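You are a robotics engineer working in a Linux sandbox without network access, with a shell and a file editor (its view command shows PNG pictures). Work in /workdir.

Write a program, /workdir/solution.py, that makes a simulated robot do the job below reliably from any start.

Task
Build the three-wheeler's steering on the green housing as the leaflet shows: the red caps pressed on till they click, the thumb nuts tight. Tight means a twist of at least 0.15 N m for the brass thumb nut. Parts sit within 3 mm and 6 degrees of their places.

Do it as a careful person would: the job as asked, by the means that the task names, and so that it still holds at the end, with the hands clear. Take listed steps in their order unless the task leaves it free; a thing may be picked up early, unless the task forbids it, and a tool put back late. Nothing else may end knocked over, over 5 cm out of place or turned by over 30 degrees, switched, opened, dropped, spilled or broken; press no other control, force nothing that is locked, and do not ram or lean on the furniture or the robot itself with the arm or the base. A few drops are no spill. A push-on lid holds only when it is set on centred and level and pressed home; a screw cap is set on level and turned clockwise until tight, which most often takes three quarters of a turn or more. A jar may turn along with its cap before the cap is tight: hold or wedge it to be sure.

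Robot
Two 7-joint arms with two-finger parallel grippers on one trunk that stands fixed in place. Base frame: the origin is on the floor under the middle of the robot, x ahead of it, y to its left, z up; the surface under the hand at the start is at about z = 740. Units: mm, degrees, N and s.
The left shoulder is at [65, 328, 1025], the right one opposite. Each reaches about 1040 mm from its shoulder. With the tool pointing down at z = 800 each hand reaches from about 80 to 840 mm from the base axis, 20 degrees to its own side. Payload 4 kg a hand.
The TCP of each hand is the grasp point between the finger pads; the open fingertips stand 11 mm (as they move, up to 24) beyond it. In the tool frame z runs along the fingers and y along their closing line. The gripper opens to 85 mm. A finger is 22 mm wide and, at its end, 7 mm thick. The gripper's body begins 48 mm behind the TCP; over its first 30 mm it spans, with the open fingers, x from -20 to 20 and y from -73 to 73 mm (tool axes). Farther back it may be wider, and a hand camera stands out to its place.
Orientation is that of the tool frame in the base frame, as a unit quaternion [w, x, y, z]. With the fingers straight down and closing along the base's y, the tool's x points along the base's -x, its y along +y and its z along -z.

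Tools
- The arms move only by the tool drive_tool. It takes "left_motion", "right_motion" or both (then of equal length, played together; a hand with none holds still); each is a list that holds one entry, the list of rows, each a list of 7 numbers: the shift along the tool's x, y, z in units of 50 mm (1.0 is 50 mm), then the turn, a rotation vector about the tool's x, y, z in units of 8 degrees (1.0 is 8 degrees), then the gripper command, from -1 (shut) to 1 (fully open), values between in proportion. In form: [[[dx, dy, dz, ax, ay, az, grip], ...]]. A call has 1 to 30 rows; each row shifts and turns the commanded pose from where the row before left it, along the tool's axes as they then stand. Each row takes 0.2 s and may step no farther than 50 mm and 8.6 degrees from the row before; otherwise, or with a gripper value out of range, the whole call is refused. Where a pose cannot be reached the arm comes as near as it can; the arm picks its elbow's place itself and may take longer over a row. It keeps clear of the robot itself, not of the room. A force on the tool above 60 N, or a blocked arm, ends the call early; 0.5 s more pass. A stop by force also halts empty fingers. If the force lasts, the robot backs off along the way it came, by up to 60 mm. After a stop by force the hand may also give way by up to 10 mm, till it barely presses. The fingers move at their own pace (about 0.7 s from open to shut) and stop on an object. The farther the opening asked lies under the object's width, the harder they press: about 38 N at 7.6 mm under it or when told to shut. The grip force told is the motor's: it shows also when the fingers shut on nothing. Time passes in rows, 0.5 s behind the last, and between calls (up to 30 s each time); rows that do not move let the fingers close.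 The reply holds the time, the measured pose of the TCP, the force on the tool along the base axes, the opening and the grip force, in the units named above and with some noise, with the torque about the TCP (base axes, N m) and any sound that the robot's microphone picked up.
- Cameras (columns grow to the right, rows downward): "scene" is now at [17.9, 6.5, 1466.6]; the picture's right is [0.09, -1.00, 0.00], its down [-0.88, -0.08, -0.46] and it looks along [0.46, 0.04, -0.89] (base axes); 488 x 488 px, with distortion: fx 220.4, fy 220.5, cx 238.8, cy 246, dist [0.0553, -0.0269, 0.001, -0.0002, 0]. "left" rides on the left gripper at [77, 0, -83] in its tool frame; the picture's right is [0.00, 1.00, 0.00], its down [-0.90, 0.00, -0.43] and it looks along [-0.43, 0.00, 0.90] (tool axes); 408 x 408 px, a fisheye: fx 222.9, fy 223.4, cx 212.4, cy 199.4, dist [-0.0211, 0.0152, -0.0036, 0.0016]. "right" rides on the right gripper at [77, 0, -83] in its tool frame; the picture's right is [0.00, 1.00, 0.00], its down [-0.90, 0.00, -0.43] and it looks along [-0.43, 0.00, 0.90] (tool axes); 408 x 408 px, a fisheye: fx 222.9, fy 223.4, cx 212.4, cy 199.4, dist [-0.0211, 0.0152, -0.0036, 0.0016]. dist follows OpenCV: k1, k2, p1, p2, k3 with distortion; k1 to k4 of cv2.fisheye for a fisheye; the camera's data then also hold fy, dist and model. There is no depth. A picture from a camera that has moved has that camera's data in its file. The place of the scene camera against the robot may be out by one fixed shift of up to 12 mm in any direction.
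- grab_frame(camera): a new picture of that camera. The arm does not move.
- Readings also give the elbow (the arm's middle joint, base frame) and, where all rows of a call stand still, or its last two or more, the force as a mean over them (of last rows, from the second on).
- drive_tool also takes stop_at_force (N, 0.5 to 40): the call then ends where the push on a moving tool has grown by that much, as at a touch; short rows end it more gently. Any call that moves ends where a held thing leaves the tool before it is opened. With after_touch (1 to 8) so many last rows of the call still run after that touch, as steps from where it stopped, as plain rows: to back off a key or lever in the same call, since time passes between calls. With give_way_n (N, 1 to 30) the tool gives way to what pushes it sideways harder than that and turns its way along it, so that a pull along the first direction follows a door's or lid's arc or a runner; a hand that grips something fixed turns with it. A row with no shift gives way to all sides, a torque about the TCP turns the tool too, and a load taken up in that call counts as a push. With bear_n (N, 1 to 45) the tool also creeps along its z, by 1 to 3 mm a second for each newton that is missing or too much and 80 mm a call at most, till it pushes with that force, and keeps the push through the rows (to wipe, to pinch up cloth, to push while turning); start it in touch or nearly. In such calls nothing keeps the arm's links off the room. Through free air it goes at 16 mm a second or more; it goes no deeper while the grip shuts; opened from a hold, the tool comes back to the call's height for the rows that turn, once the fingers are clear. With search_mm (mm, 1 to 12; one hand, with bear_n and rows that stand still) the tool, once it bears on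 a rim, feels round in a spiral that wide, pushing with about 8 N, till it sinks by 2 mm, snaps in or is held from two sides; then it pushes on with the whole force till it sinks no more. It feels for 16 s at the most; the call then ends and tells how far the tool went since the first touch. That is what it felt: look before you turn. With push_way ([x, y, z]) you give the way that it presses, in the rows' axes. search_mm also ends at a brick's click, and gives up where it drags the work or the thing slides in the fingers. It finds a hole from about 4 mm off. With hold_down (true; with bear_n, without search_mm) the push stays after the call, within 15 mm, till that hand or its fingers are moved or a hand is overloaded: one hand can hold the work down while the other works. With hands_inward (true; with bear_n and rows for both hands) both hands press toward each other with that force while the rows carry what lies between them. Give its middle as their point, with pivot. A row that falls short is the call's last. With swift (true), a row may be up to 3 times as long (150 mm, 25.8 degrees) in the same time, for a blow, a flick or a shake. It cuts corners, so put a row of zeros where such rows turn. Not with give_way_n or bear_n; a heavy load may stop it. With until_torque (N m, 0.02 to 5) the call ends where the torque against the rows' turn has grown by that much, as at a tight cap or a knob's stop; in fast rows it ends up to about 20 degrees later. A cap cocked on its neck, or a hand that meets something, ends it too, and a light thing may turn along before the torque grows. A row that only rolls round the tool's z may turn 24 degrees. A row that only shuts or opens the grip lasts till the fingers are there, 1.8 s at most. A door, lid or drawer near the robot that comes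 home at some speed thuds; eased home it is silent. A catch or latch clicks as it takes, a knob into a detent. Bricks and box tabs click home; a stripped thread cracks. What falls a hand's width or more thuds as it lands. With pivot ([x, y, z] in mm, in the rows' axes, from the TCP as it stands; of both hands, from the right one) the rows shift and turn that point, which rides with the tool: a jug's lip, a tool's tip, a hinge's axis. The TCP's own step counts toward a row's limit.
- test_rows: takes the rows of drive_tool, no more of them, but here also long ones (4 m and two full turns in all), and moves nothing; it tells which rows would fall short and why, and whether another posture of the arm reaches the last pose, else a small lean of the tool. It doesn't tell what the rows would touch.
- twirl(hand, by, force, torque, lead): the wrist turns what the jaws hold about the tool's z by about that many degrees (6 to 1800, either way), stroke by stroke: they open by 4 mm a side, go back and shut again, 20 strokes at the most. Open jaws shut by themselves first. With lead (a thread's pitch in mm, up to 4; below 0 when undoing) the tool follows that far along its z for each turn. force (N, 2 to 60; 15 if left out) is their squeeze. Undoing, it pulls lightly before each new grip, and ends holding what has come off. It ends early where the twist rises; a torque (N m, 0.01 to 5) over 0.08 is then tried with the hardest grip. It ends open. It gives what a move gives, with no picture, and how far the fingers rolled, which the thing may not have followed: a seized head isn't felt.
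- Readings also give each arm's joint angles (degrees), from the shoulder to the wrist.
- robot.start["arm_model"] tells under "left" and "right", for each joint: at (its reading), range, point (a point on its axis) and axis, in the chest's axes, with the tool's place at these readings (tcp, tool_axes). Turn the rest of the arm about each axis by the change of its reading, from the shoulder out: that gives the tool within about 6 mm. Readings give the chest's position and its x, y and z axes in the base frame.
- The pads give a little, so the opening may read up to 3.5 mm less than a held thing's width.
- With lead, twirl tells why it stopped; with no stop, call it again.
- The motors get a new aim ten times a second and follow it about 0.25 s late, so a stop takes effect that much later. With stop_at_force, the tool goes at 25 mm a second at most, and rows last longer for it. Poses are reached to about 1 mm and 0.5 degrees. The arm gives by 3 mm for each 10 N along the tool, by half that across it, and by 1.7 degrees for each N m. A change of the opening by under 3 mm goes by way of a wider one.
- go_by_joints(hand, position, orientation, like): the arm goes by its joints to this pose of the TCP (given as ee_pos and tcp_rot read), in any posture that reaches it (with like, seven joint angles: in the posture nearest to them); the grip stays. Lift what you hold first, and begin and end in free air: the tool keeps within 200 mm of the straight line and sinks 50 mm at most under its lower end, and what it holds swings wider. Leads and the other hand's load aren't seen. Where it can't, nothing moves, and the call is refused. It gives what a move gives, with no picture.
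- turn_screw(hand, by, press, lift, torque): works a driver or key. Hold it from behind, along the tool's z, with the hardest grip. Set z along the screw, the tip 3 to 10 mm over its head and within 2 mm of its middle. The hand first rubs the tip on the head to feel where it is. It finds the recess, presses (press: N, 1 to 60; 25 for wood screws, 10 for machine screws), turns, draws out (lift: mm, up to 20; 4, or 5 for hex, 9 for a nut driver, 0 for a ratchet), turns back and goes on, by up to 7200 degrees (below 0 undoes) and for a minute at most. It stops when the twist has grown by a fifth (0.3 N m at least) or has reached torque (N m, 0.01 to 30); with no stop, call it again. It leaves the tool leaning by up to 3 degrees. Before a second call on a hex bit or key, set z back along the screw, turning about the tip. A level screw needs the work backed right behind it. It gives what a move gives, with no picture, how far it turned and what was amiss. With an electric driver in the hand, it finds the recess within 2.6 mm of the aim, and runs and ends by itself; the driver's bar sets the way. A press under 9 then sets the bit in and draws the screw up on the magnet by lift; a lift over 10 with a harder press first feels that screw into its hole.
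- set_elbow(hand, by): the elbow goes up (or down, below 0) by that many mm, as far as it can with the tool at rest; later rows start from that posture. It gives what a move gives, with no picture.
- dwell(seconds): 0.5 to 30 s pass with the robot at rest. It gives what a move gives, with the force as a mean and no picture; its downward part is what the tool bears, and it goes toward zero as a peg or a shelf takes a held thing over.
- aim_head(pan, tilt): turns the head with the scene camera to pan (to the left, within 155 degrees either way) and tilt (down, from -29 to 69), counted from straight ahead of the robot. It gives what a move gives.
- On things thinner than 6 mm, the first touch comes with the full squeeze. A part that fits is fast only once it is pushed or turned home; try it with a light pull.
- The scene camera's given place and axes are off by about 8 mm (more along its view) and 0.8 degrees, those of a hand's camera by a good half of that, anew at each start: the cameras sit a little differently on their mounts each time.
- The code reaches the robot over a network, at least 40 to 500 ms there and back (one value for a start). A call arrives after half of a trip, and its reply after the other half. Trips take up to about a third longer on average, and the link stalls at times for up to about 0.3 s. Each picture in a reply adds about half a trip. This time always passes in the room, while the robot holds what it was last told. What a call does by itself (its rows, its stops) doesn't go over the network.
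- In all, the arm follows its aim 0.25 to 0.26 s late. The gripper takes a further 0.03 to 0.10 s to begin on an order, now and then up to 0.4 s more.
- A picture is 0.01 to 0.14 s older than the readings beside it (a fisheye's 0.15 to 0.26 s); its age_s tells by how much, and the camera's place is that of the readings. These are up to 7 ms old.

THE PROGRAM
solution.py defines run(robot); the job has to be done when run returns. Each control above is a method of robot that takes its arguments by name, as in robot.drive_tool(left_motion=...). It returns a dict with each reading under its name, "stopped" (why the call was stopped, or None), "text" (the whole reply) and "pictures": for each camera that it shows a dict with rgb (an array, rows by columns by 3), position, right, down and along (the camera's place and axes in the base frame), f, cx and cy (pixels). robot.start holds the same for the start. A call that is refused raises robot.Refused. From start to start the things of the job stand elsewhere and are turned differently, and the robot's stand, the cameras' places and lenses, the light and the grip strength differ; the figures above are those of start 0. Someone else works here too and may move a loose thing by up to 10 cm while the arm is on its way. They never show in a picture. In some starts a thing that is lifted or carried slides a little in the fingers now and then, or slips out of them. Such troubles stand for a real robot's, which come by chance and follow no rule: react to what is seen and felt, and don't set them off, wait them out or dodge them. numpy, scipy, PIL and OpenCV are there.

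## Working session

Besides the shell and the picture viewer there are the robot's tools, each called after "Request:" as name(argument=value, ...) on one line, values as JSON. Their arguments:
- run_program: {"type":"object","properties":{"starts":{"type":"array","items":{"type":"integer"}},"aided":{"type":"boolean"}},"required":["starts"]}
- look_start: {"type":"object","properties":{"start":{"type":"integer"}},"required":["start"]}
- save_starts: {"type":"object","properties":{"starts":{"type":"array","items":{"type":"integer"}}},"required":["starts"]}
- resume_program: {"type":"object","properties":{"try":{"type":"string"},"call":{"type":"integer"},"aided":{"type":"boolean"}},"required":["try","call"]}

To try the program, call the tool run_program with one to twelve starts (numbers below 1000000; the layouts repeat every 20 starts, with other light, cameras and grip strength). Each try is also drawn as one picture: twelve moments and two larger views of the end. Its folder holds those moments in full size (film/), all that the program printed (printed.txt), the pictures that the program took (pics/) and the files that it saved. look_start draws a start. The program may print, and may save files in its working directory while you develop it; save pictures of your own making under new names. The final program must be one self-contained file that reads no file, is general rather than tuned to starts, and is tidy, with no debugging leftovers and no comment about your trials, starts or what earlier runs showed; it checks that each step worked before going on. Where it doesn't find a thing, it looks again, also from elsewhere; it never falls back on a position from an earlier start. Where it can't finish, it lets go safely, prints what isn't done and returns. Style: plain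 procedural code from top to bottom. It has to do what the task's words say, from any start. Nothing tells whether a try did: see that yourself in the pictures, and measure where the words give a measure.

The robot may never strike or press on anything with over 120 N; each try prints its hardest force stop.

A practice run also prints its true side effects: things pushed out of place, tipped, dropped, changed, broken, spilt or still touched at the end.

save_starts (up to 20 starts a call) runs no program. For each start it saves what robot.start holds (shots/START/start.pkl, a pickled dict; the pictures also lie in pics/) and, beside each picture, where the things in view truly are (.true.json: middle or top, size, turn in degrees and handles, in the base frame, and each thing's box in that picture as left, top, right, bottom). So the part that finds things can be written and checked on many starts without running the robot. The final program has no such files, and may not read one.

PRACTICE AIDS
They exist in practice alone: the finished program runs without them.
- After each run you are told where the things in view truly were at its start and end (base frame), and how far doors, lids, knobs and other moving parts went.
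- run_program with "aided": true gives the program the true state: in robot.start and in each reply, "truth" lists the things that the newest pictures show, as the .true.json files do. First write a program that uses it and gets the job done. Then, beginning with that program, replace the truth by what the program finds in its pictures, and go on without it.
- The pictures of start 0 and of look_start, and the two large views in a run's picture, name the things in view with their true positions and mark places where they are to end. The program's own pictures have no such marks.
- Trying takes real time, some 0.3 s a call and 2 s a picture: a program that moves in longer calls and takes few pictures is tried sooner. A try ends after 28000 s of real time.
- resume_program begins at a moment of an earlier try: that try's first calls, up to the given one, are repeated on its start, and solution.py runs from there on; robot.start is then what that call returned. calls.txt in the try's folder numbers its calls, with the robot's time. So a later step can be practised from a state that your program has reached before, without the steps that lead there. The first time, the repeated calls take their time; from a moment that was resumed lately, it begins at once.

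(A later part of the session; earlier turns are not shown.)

```bash
cd /workdir && ls -la . src dev && wc -l src/*
```

```text
.:
total 88
drwxr-xr-x  8 agent agent  4096 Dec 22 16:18 .
drwxr-xr-x 22 root  root   4096 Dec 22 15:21 ..
-rw-r--r--  1 agent agent   810 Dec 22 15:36 crop.py
drwxr-xr-x  2 agent agent  4096 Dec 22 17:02 dev
-rw-r--r--  1 agent agent   758 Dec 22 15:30 mont.py
drwxr-xr-x  2 agent agent  4096 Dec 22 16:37 pics
drwxr-xr-x 22 agent agent  4096 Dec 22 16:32 runs
drwxr-xr-x 22 agent agent  4096 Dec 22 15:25 shots
-rw-r--r--  1 agent agent 33929 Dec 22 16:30 solution.py
drwxr-xr-x  2 agent agent  4096 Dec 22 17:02 src
drwxr-xr-x  3 agent agent  4096 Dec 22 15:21 start0
-rw-r--r--  1 agent agent   840 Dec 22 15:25 tab.py

dev:
total 232
drwxr-xr-x 2 agent agent 4096 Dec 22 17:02 .
drwxr-xr-x 8 agent agent 4096 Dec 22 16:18 ..
-rw-r--r-- 1 agent agent 2252 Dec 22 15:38 ba.py
-rw-r--r-- 1 agent agent 7103 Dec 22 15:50 base.py
-rw-r--r-- 1 agent agent 4838 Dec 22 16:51 block.pkl
-rw-r--r-- 1 agent agent  754 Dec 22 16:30 c1.py
-rw-r--r-- 1 agent agent 1325 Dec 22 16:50 c10.py
-rw-r--r-- 1 agent agent 2769 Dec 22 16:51 c11.py
-rw-r--r-- 1 agent agent  663 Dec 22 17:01 c12.py
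-rw-r--r-- 1 agent agent  917 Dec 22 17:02 c13.py
-rw-r--r-- 1 agent agent  419 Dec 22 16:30 c2.py
-rw-r--r-- 1 agent agent  266 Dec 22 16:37 c3.py
-rw-r--r-- 1 agent agent 2121 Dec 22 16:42 c4.py
-rw-r--r-- 1 agent agent  553 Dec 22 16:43 c5.py
-rw-r--r-- 1 agent agent  837 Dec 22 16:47 c6.py
-rw-r--r-- 1 agent agent  506 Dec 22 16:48 c7.py
-rw-r--r-- 1 agent agent  551 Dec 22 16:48 c8.py
-rw-r--r-- 1 agent agent  430 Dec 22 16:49 c9.py
-rw-r--r-- 1 agent agent 4835 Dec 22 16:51 cap.pkl
-rw-r--r-- 1 agent agent  744 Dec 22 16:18 chk.py
-rw-r--r-- 1 agent agent 2345 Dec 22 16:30 collect.py
-rw-r--r-- 1 agent agent 2209 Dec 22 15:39 fit_h.py
-rw-r--r-- 1 agent agent  631 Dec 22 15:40 fit_h2.py
-rw-r--r-- 1 agent agent 1519 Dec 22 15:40 fit_k.py
-rw-r--r-- 1 agent agent 1491 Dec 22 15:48 fit_k2.py
-rw-r--r-- 1 agent agent  845 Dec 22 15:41 fit_o.py
-rw-r--r-- 1 agent agent  878 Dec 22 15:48 g.py
-rw-r--r-- 1 agent agent 1041 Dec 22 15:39 h.pkl
-rw-r--r-- 1 agent agent 2963 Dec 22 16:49 h.py
-rw-r--r-- 1 agent agent 1039 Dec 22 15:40 h2.pkl
-rw-r--r-- 1 agent agent  485 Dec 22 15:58 iktest.py
-rw-r--r-- 1 agent agent  758 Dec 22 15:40 k.pkl
-rw-r--r-- 1 agent agent 4835 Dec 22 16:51 knuckle.pkl
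-rw-r--r-- 1 agent agent 2202 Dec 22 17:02 poses20.pkl
-rw-r--r-- 1 agent agent 2202 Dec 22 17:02 poses22.pkl
-rw-r--r-- 1 agent agent 1884 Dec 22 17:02 poses25.pkl
-rw-r--r-- 1 agent agent 2202 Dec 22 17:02 poses29.pkl
-rw-r--r-- 1 agent agent 1884 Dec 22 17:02 poses31.pkl
-rw-r--r-- 1 agent agent 2202 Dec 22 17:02 poses32.pkl
-rw-r--r-- 1 agent agent 2202 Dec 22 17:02 poses33.pkl
-rw-r--r-- 1 agent agent 2202 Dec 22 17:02 poses34.pkl
-rw-r--r-- 1 agent agent 2202 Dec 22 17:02 poses36.pkl
-rw-r--r-- 1 agent agent 2202 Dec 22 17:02 poses39.pkl
-rw-r--r-- 1 agent agent 2592 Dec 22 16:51 rod.pkl
-rw-r--r-- 1 agent agent  637 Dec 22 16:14 room.py
-rw-r--r-- 1 agent agent  570 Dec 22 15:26 t1.py
-rw-r--r-- 1 agent agent 1006 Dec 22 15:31 t2.py
-rw-r--r-- 1 agent agent 1856 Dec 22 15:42 t3.py
-rw-r--r-- 1 agent agent 5471 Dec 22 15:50 t4.py
-rw-r--r-- 1 agent agent 5695 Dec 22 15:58 t5.py
-rw-r--r-- 1 agent agent 6959 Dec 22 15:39 vt.py

src:
total 76
drwxr-xr-x 2 agent agent  4096 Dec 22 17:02 .
drwxr-xr-x 8 agent agent  4096 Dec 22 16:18 ..
-rw-r--r-- 1 agent agent  9537 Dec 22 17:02 p1_shapes.py
-rw-r--r-- 1 agent agent  6974 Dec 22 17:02 p2_parts.py
-rw-r--r-- 1 agent agent  9504 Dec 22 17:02 p3_motion.py
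-rw-r--r-- 1 agent agent 16097 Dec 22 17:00 p4_vision.py
-rw-r--r-- 1 agent agent 10774 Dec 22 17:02 p5_find.py
-rw-r--r-- 1 agent agent  5932 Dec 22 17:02 p6_plan.py
  227 src/p1_shapes.py
  137 src/p2_parts.py
  198 src/p3_motion.py
  314 src/p4_vision.py
  196 src/p5_find.py
  116 src/p6_plan.py
 1188 total
```

```bash
cd /workdir && cat src/p1_shapes.py src/p2_parts.py
```

```text
"""Build the three-wheeler's steering on the green housing, step by step as the leaflet shows.

Every part is found by fitting its outline to the hand cameras' pictures, picked with a grasp
that is checked for reach and clearance, measured again in the fingers and lowered by touch.

Poses are 4 x 4 matrices in the board's frame: the origin lies on top of the housing midway
between its kingpins, x points away from the robot, y to its left, z up. Units: mm, degrees, N.
"""
from types import SimpleNamespace

import cv2
import numpy as np
from scipy.ndimage import gaussian_filter1d
from scipy.spatial.transform import Rotation

X, Y, Z = np.eye(3)
state = SimpleNamespace()


# ---------------------------------------------------------------- poses

def unit(v):
    v = np.asarray(v, float)
    return v / np.sqrt((v * v).sum(-1, keepdims=True) + 1e-24)


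def turn(axis, degrees=1.0):
    return cv2.Rodrigues(np.radians(degrees) * np.asarray(axis, float))[0]


def turn_vector(rotation):
    return np.degrees(Rotation.from_matrix(rotation).as_rotvec())


def pose_of(place=(0, 0, 0), rotation=None):
    pose = np.eye(4)
    pose[:3, 3] = place
    if rotation is not None:
        pose[:3, :3] = rotation
    return pose


def inverse(pose):
    return pose_of(-pose[:3, 3] @ pose[:3, :3], pose[:3, :3].T)


def apply(pose, points):
    return np.asarray(points, float) @ pose[:3, :3].T + pose[:3, 3]


def shifted(pose, by):
    return pose_of(pose[:3, 3] + by, pose[:3, :3])


def backed(pose, by):
    """A tool's pose drawn back along its fingers."""
    return shifted(pose, -by * pose[:3, 2])


def turned_about(pose, point, rotation):
    return pose_of(point + rotation @ (pose[:3, 3] - point), rotation @ pose[:3, :3])


def distance(a, b):
    return np.linalg.norm(a[:3, 3] - b[:3, 3])


def angle(a, b):
    return np.degrees(np.arccos(np.clip((np.sum(a[:3, :3] * b[:3, :3]) - 1) / 2, -1, 1)))


def up_turn(direction):
    """The shortest rotation that makes this direction point up."""
    direction = unit(direction)
    axis = np.cross(direction, Z) if abs(direction[2]) < 0.999999 else X
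    return turn(unit(axis), np.degrees(np.arccos(np.clip(direction[2], -1, 1))))


# ---------------------------------------------------------------- solids
# A solid is a union of convex lumps, each given by its corner points.

BEARINGS = unit(np.unique(np.round(
    [turn(axis, a) @ np.roll(axis, 1) for axis in (X, Y, Z) for a in np.arange(0, 360, 22.5)]
    + [unit([x, y, z]) for x in (-1, 1) for y in (-1, 1) for z in (-1, 1)], 6) + 0.0, axis=0))


def box(x0, x1, y0, y1, z0, z1):
    return np.array([[x, y, z] for x in (x0, x1) for y in (y0, y1) for z in (z0, z1)], float)


def bevelled(x, y, z):
    return np.vstack([box(-1, 1, -1, 1, -1, 1) * ([x, y, z] - 0.7 * (1 - axis)) for axis in (X, Y, Z)])


def cylinder(x, y, radius, z0, z1, sides=24):
    a = np.arange(sides) * 2 * np.pi / sides
    return np.vstack([np.c_[x + radius * np.cos(a), y + radius * np.sin(a), np.full(sides, z)]
                      for z in sorted({z0, z1})])


def solid_of(*lumps):
    points = np.vstack(lumps)
    starts = np.cumsum([0] + [len(lump) for lump in lumps[:-1]])
    middles = np.array([(lump.min(0) + lump.max(0)) / 2 for lump in lumps])
    radii = np.array([np.linalg.norm(lump - m, axis=1).max() for lump, m in zip(lumps, middles)])
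    return SimpleNamespace(lumps=lumps, points=points, starts=starts, middles=middles, radii=radii,
                           bounds=np.maximum.reduceat(points @ BEARINGS.T, starts))


def gap(solid, pose, other, other_pose, sweep=(0, 0, 0)):
    """The least clearance between two solids while the first one shifts by `sweep`."""
    relative = inverse(other_pose) @ pose
    sweep = np.asarray(sweep, float) @ other_pose[:3, :3]
    middles = apply(relative, solid.middles) @ BEARINGS.T + np.minimum(BEARINGS @ sweep, 0)
    rough = (middles[:, None] - other.bounds).max(2) - solid.radii[:, None]
    if rough.min() > 15:
        return rough.min()
    axes = relative[:3, :3].T
    across = unit(np.cross(axes[:, None], np.eye(3)).reshape(9, 3) + 1e-9)
    ways = np.vstack([BEARINGS, BEARINGS @ axes, across, -across])
    low = np.minimum.reduceat(ways @ apply(relative, solid.points).T, solid.starts, axis=1)
    high = np.maximum.reduceat(ways @ other.points.T, other.starts, axis=1)
    low += np.minimum(ways @ sweep, 0)[:, None]
    return (low[:, :, None] - high[:, None]).max(0).min()


def clearance(solid, pose, things, sweep=(0, 0, 0)):
    return min([gap(solid, pose, other, at, sweep) for other, at in things], default=99.0)


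def inside(point, things, margin=0.0):
    return any((BEARINGS @ apply(inverse(pose), point) < solid.bounds + margin).all(1).any() for solid, pose in things)


def hidden(eye, points, things, margin=1.0):
    """Which points have one of the things between them and the eye."""
    result = np.zeros(len(points), bool)
    for solid, pose in things if len(points) else []:
        ways = pose[:3, :3] @ BEARINGS.T
        start, run = (eye - pose[:3, 3]) @ ways, (points - eye) @ ways + 1e-9
        for bounds in solid.bounds[(start + np.minimum(run.min(0), 0) < solid.bounds + margin).all(1)]:
            share = (bounds + margin - start) / run
            result |= np.where(run < 0, share, 0).max(1) < np.where(run > 0, share, 0.975).min(1)
    return result


def in_the_way(things, eyes, place, radius):
    """The things' lumps that may hide a ball of this radius from one of the eyes."""
    line = np.vstack([np.linspace(eye, place, 30) for eye in eyes])
    kept = []
    for solid, pose in things:
        beyond = (apply(inverse(pose), line) @ BEARINGS.T)[:, None] - solid.bounds
        near = (beyond.max(2) < np.tile(np.linspace(8, radius + 8, 30), len(eyes))[:, None]).any(0)
        if near.any():
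            kept.append((SimpleNamespace(bounds=solid.bounds[near]), pose))
    return kept


def housing_deck():
    corners = [(20.1, 70.1), (-40.9, 70.1), (-73.2, 50.8)]
    rim = np.vstack([cylinder(x, s * y, 14.5, 0, 0) for x, y in corners for s in (1, -1)])
    rim = cv2.convexHull(rim[:, :2].astype(np.float32))[:, 0]
    return np.array([[x, y, z] for x, y in rim for z in (-7.3, -0.3)], float)


def tyre(y, z):
    rings = [cylinder(0, 0, 37.3 + 12.65 * np.cos(a), 12 * np.sin(a), 12 * np.sin(a), 40)
             for a in np.radians(np.arange(-90, 91, 18))]
    return np.vstack(rings)[:, [0, 2, 1]] + [0, y, z]


TABLE_Z, BOARD_Z = -52.0, -40.0
SIDES = (1, -1)
DECK = solid_of(housing_deck(), box(20, 89.5, -31.9, 31.9, -7.3, -0.3))
FITTINGS = solid_of(
    box(-61.3, -58.7, -34.3, 34.3, 0, 7), box(-41.3, -38.7, -34.3, 34.3, 0, 7),
    *[lump for s in SIDES for lump in (
        cylinder(0, 68 * s, 4, 0, 42, 8), cylinder(0, 32 * s, 8, 0, 28.5, 8),
        cylinder(0, 32 * s, 3, 28.5, 47, 8), box(-61, -39, 31.7 * s, 34.3 * s, 0, 7),
        box(-84.5, -70.8, 14 * s, 23.3 * s, 0, 12))])
BOARD = solid_of(
    box(-120, 180, -380, 380, TABLE_Z, BOARD_Z), box(-101, 48, -55, 55, BOARD_Z, -3.5),
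    *[lump for s in SIDES for lump in (
        cylinder(105, 265 * s, 9, BOARD_Z, 0, 8), cylinder(105, 265 * s, 4, 0, 20, 8),
        box(124, 156, 101 + 45 * s, 109 + 45 * s, BOARD_Z, -23),
        box(118, 162, -109 + 45 * s, -101 + 45 * s, BOARD_Z, -30),
        *[cylinder(-70, y * s, 7, BOARD_Z, -32, 8) for y in (195, 255, 315)])])
TABLE = solid_of(box(-400, 400, -900, 600, -100, TABLE_Z))
LEAFLET = solid_of(np.array([[x, y, z] for x, z in ((195, TABLE_Z), (318, 215), (390, 215), (390, TABLE_Z))
                             for y in (-211, 211)], float))
WALLS = solid_of(box(-900, 500, 600, 900, -100, 900), box(400, 700, -900, 900, -100, 900))


def fingertip(opening):
    """How far the fingertips stand beyond the TCP at this opening."""
    return np.sqrt(57.15 ** 2 - (opening / 2 - 6) ** 2) - 32.85


def hand_solids(opening):
    """The fingers' ends, their links and the back of the hand, in the tool's frame."""
    key = round(opening)
    if key not in state.hand_solids:
        y, tip = key / 2, fingertip(key)
        fingers = []
        links = [np.vstack([box(-15, 15, -18, 18, -50, -48), box(-20, 20, -42, 42, -100, -80)])]
        for s in SIDES:
            fingers += [box(-11, 11, s * y, s * (y + 7), tip - 38, tip),
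                        box(-7.5, 7.5, s * (y + 6), s * (y + 13), tip - 38, tip - 7.5),
                        box(-14, 14, s * (y + 1), s * (y + 14), tip - 52, tip - 37)]
            links.append(np.vstack([box(-19.5, 19.5, s * (y + 6), s * (y + 14), tip - 52, tip - 40),
                                    box(-8, 8, s * (y + 14), s * (y + 31), tip - 56, tip - 43),
                                    box(-8, 8, s * 40, s * (65 + y / 5), -80, -62),
                                    box(-19.5, 19.5, s * 8, s * 20, -85, -75)]))
        back = [cylinder(0, 0, 42, -350, -97, 12), box(-57, -28, -20, 20, -120, -78),
                box(64, 101, -17, 17, -118, -80), box(30, 82, -46, 46, -165, -140)]
        state.hand_solids[key] = solid_of(*fingers), solid_of(*links), solid_of(*back)
    return state.hand_solids[key]


def surroundings(*but):
    """Everything known to stand in the room as (solid, pose), except these parts."""
    things = [(solid, np.eye(4)) for solid in (TABLE, BOARD, LEAFLET, WALLS, *state.cloth)]
    things += [(DECK, state.housing), (FITTINGS, state.housing)]
    return things + [(part.solid, part.pose) for part in state.parts
                     if part.pose is not None and not any(part is other for other in but)]


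# ---------------------------------------------------------------- the parts

def grasps_at(tip, approach, closing, width, cost=0.0):
    """The two grasps, camera to either side, that put the middle of the fingertips at this point."""
    place = np.asarray(tip, float) - approach * fingertip(width)
    return [SimpleNamespace(pose=pose_of(place, np.array([np.cross(y, approach), y, approach]).T),
                            width=width, cost=cost) for y in (closing, -closing)]


def leaning_grasps(closing, width, floors, leans, slides=(0,), inset=4.0, cost=0.0):
    """Grasps from above, leaning about the closing line, whose pads reach down to one of the floors."""
    grasps = []
    for lean in sorted({s * lean for lean in leans for s in SIDES}):
        approach, across = turn(closing, lean) @ -Z, np.cross(closing, Z)
        edge = 11 * np.sign(lean) * turn(closing, lean) @ across
        corner = np.sign(lean) * np.interp(abs(lean), (0, 15, 45), (11, inset, 0)) * across
        for rank, floor in enumerate(floors):
            for slide in slides:
                grasps += grasps_at(corner + floor * Z + slide * across - edge, approach, closing, width,
                                    cost + abs(lean) / 30 + 0.4 * rank + abs(slide) / 8)
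    return grasps


def new_part(name, looks, solid, goal, entry, grasps, rests, turns, lean):
    """A part, as its colours with their outlines, its bulk and its place on the housing.

    It begins to go in `entry` above that place, held at most `lean` from the vertical. `rests`
    are its directions that can point up when it lies loose, `turns` leave it the same.
    """
    grasps = [grasp for grasp in grasps
              if all(gap(piece, grasp.pose, solid, np.eye(4)) > 1 for piece in hand_solids(grasp.width + 10))]
    return SimpleNamespace(name=name, looks=looks, solid=solid, goal=pose_of(goal), entry=entry, grasps=grasps,
                           rests=rests, turns=np.array([pose_of(rotation=r) for r in turns]), lean=lean,
                           pose=None, hold=None, fitted=False)


HALF_TURNS = [np.eye(3), turn(Z, 180), turn(X, 180), turn(Y, 180)]
SPINS = [turn(Z, a) for a in range(0, 360, 15)]


def reflector():
    grasps = (leaning_grasps(Y, 40, (0.5, 4), (0, 15, 30), inset=6)
              + leaning_grasps(X, 7, (0.5, 4), (0, 15, 30, 45), (0, 10, -10), 9, cost=0.3))
    for height in (6, 9):
        approach = unit([1, 0, -1])
        grasps += grasps_at([2.5, 0, height] - 11 * unit([1, 0, 1]), approach, Y, 40, 5)
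    return new_part("reflector", [("orange", solid_of(bevelled(3.35, 19.6, 13.8)))],
                    solid_of(box(-3.5, 3.5, -20, 20, -14, 14)), (-77.7, 0, 14), 12, grasps, (Z, X, Y), HALF_TURNS, 35)


def block(side):
    grasps = (leaning_grasps(Y, 26, (0.5,), (0, 15, 30, 45), (0, 5, -5), 7)
              + leaning_grasps(X, 16, (0.5,), (0, 15, 30, 45), (0, 6, -6), 9))
    return new_part("block", [("yellow", solid_of(bevelled(7.75, 12.7, 7.75)))],
                    solid_of(box(-8, 8, -13, 13, -8, 8)), (-50, 18 * side, 8), 7, grasps, (Z, Y),
                    [turn(Y, a) @ half for a in (0, 90) for half in HALF_TURNS], 47)


def bush(side):
    grasps = leaning_grasps(Y, 20.5, (-1.2,), (0, 15, 45), inset=3)
    return new_part("bush", [("silver", solid_of(cylinder(0, 0, 10.2, -1.9, 1.9)))],
                    solid_of(cylinder(0, 0, 10.3, -2, 2, 12)), (0, 68 * side, 2), 42, grasps, (Z, X),
                    [flip @ spin for flip in HALF_TURNS[::2] for spin in SPINS], 17)


def knuckle(side):
    wheel = tyre(48 * side, 12)
    body = [cylinder(0, 0, 10.7, 0.2, 23.8), cylinder(0, 12, 6.8, 8 * side, 38 * side, 16)[:, [0, 2, 1]],
            np.vstack([cylinder(-50.2, 0, 6.7, 6.8, 13.9), box(-9, -8, -6.7, 6.7, 6.8, 13.9)])]
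    pin = cylinder(-50, 0, 3, 14, 28, 12)
    grasps = []
    for around in range(0, 360, 15):
        outward, sideways = turn(Y, around) @ Z, turn(Z, around) @ X
        for radius, cost in ((18, 0), (26, 0.5)):
            grasps += grasps_at([0, 48 * side, 12] + radius * outward, -outward, Y, 24, cost)
        if sideways[1] * side < -0.1:
            grasps += grasps_at(12 * Z - 9 * sideways, -sideways, Z, 24, 2)
            grasps += grasps_at([-29, 0, 10] - 5 * sideways, -sideways, Z, 7, 2)
    rests = [unit(up) * [1, side, 1] for up in ([0, 57, 82], [-58, 57, 58], [-78, 63, 0], [-58, 57, -58], [0, 57, -82], -Y)]
    return new_part("knuckle", [("pink", solid_of(wheel)), ("black", solid_of(*body)), ("silver", solid_of(pin))],
                    solid_of(wheel[::2], *body, pin), (0, 68 * side, 4), 38, grasps, rests, [np.eye(3)], 62)


def rod():
    lumps = [box(-4.6, 4.6, -13.8, 13.8, 5, 20), box(-6.7, 6.7, -62, 62, 0, 5), cylinder(0, 0, 4, -14.7, 0, 12),
             cylinder(0, 68, 9, -0.2, 5.2), cylinder(0, -68, 9, -0.2, 5.2)]
    grasps = (leaning_grasps(X, 10, (7,), (0, 15, 30, 45), inset=9)
              + leaning_grasps(Y, 28, (7, 10), (0, 15, 30, 45, 60), inset=5, cost=0.5))
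    return new_part("rod", [("silver", solid_of(*lumps))], solid_of(*lumps), (-50, 0, 18), 15, grasps,
                    (Z, unit([1, 0, -0.29]), unit([1, 0, 0.25]), -Z), HALF_TURNS[:2], 32)


def cap(side):
    grasps = leaning_grasps(Y, 15, (-4, -2), (0, 15, 45))
    return new_part("cap", [("red", solid_of(cylinder(0, 0, 7.2, -5.9, 5)))],
                    solid_of(cylinder(0, 0, 7.4, -6, 6, 12)), (-50, 68 * side, 29), 10, grasps, (Z, X, -Z), SPINS, 2)


def plate():
    grasps = leaning_grasps(X, 32, (-2.8,), (0, 15, 30, 45), inset=10)
    return new_part("plate", [("blue", solid_of(bevelled(15.8, 81.7, 4.2)))],
                    solid_of(box(-16, 16, -82, 82, -4, 4)), (0, 0, 32.7), 18.5, grasps, (Z, X), HALF_TURNS, 47)


def nut(side):
    lumps = [cylinder(0, 0, 12.2, -2.2, 6.3), cylinder(0, 0, 7, -6.3, -2.2)]
    grasps = leaning_grasps(Y, 24, (-2.3,), (0, 15, 45))
    return new_part("nut", [("brass", solid_of(*lumps))], solid_of(*lumps), (0, 32 * side, 43), 10.5, grasps,
                    (Z, X, -Z), SPINS, 2)


def leaflet_order():
    return [reflector(), *map(block, SIDES), *map(bush, SIDES), *map(knuckle, SIDES), rod(),
            *map(cap, SIDES), plate(), *map(nut, SIDES)]


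def middle_of(part):
    return apply(part.pose, part.looks[0][1].middles[0])


def ground(place):
    """The height of what would bear a small thing put down here."""
    top = TABLE_Z
    for bounds in np.vstack([BOARD.bounds, DECK.bounds]):
        height = bounds[BEARINGS[:, 2].argmax()]
        if (BEARINGS @ [place[0], place[1], height - 1] <= bounds).all():
            top = max(top, height)
    return top


def resting(part, up, yaw, place):
    """The part's pose when it lies with this side up and its middle over this place on the ground."""
    pose = pose_of(rotation=turn(Z, yaw) @ up_turn(up))
    middle = apply(pose, part.looks[0][1].middles[0])
    return shifted(pose, place - np.array([*middle[:2], apply(pose, part.solid.points)[:, 2].min()]))
```

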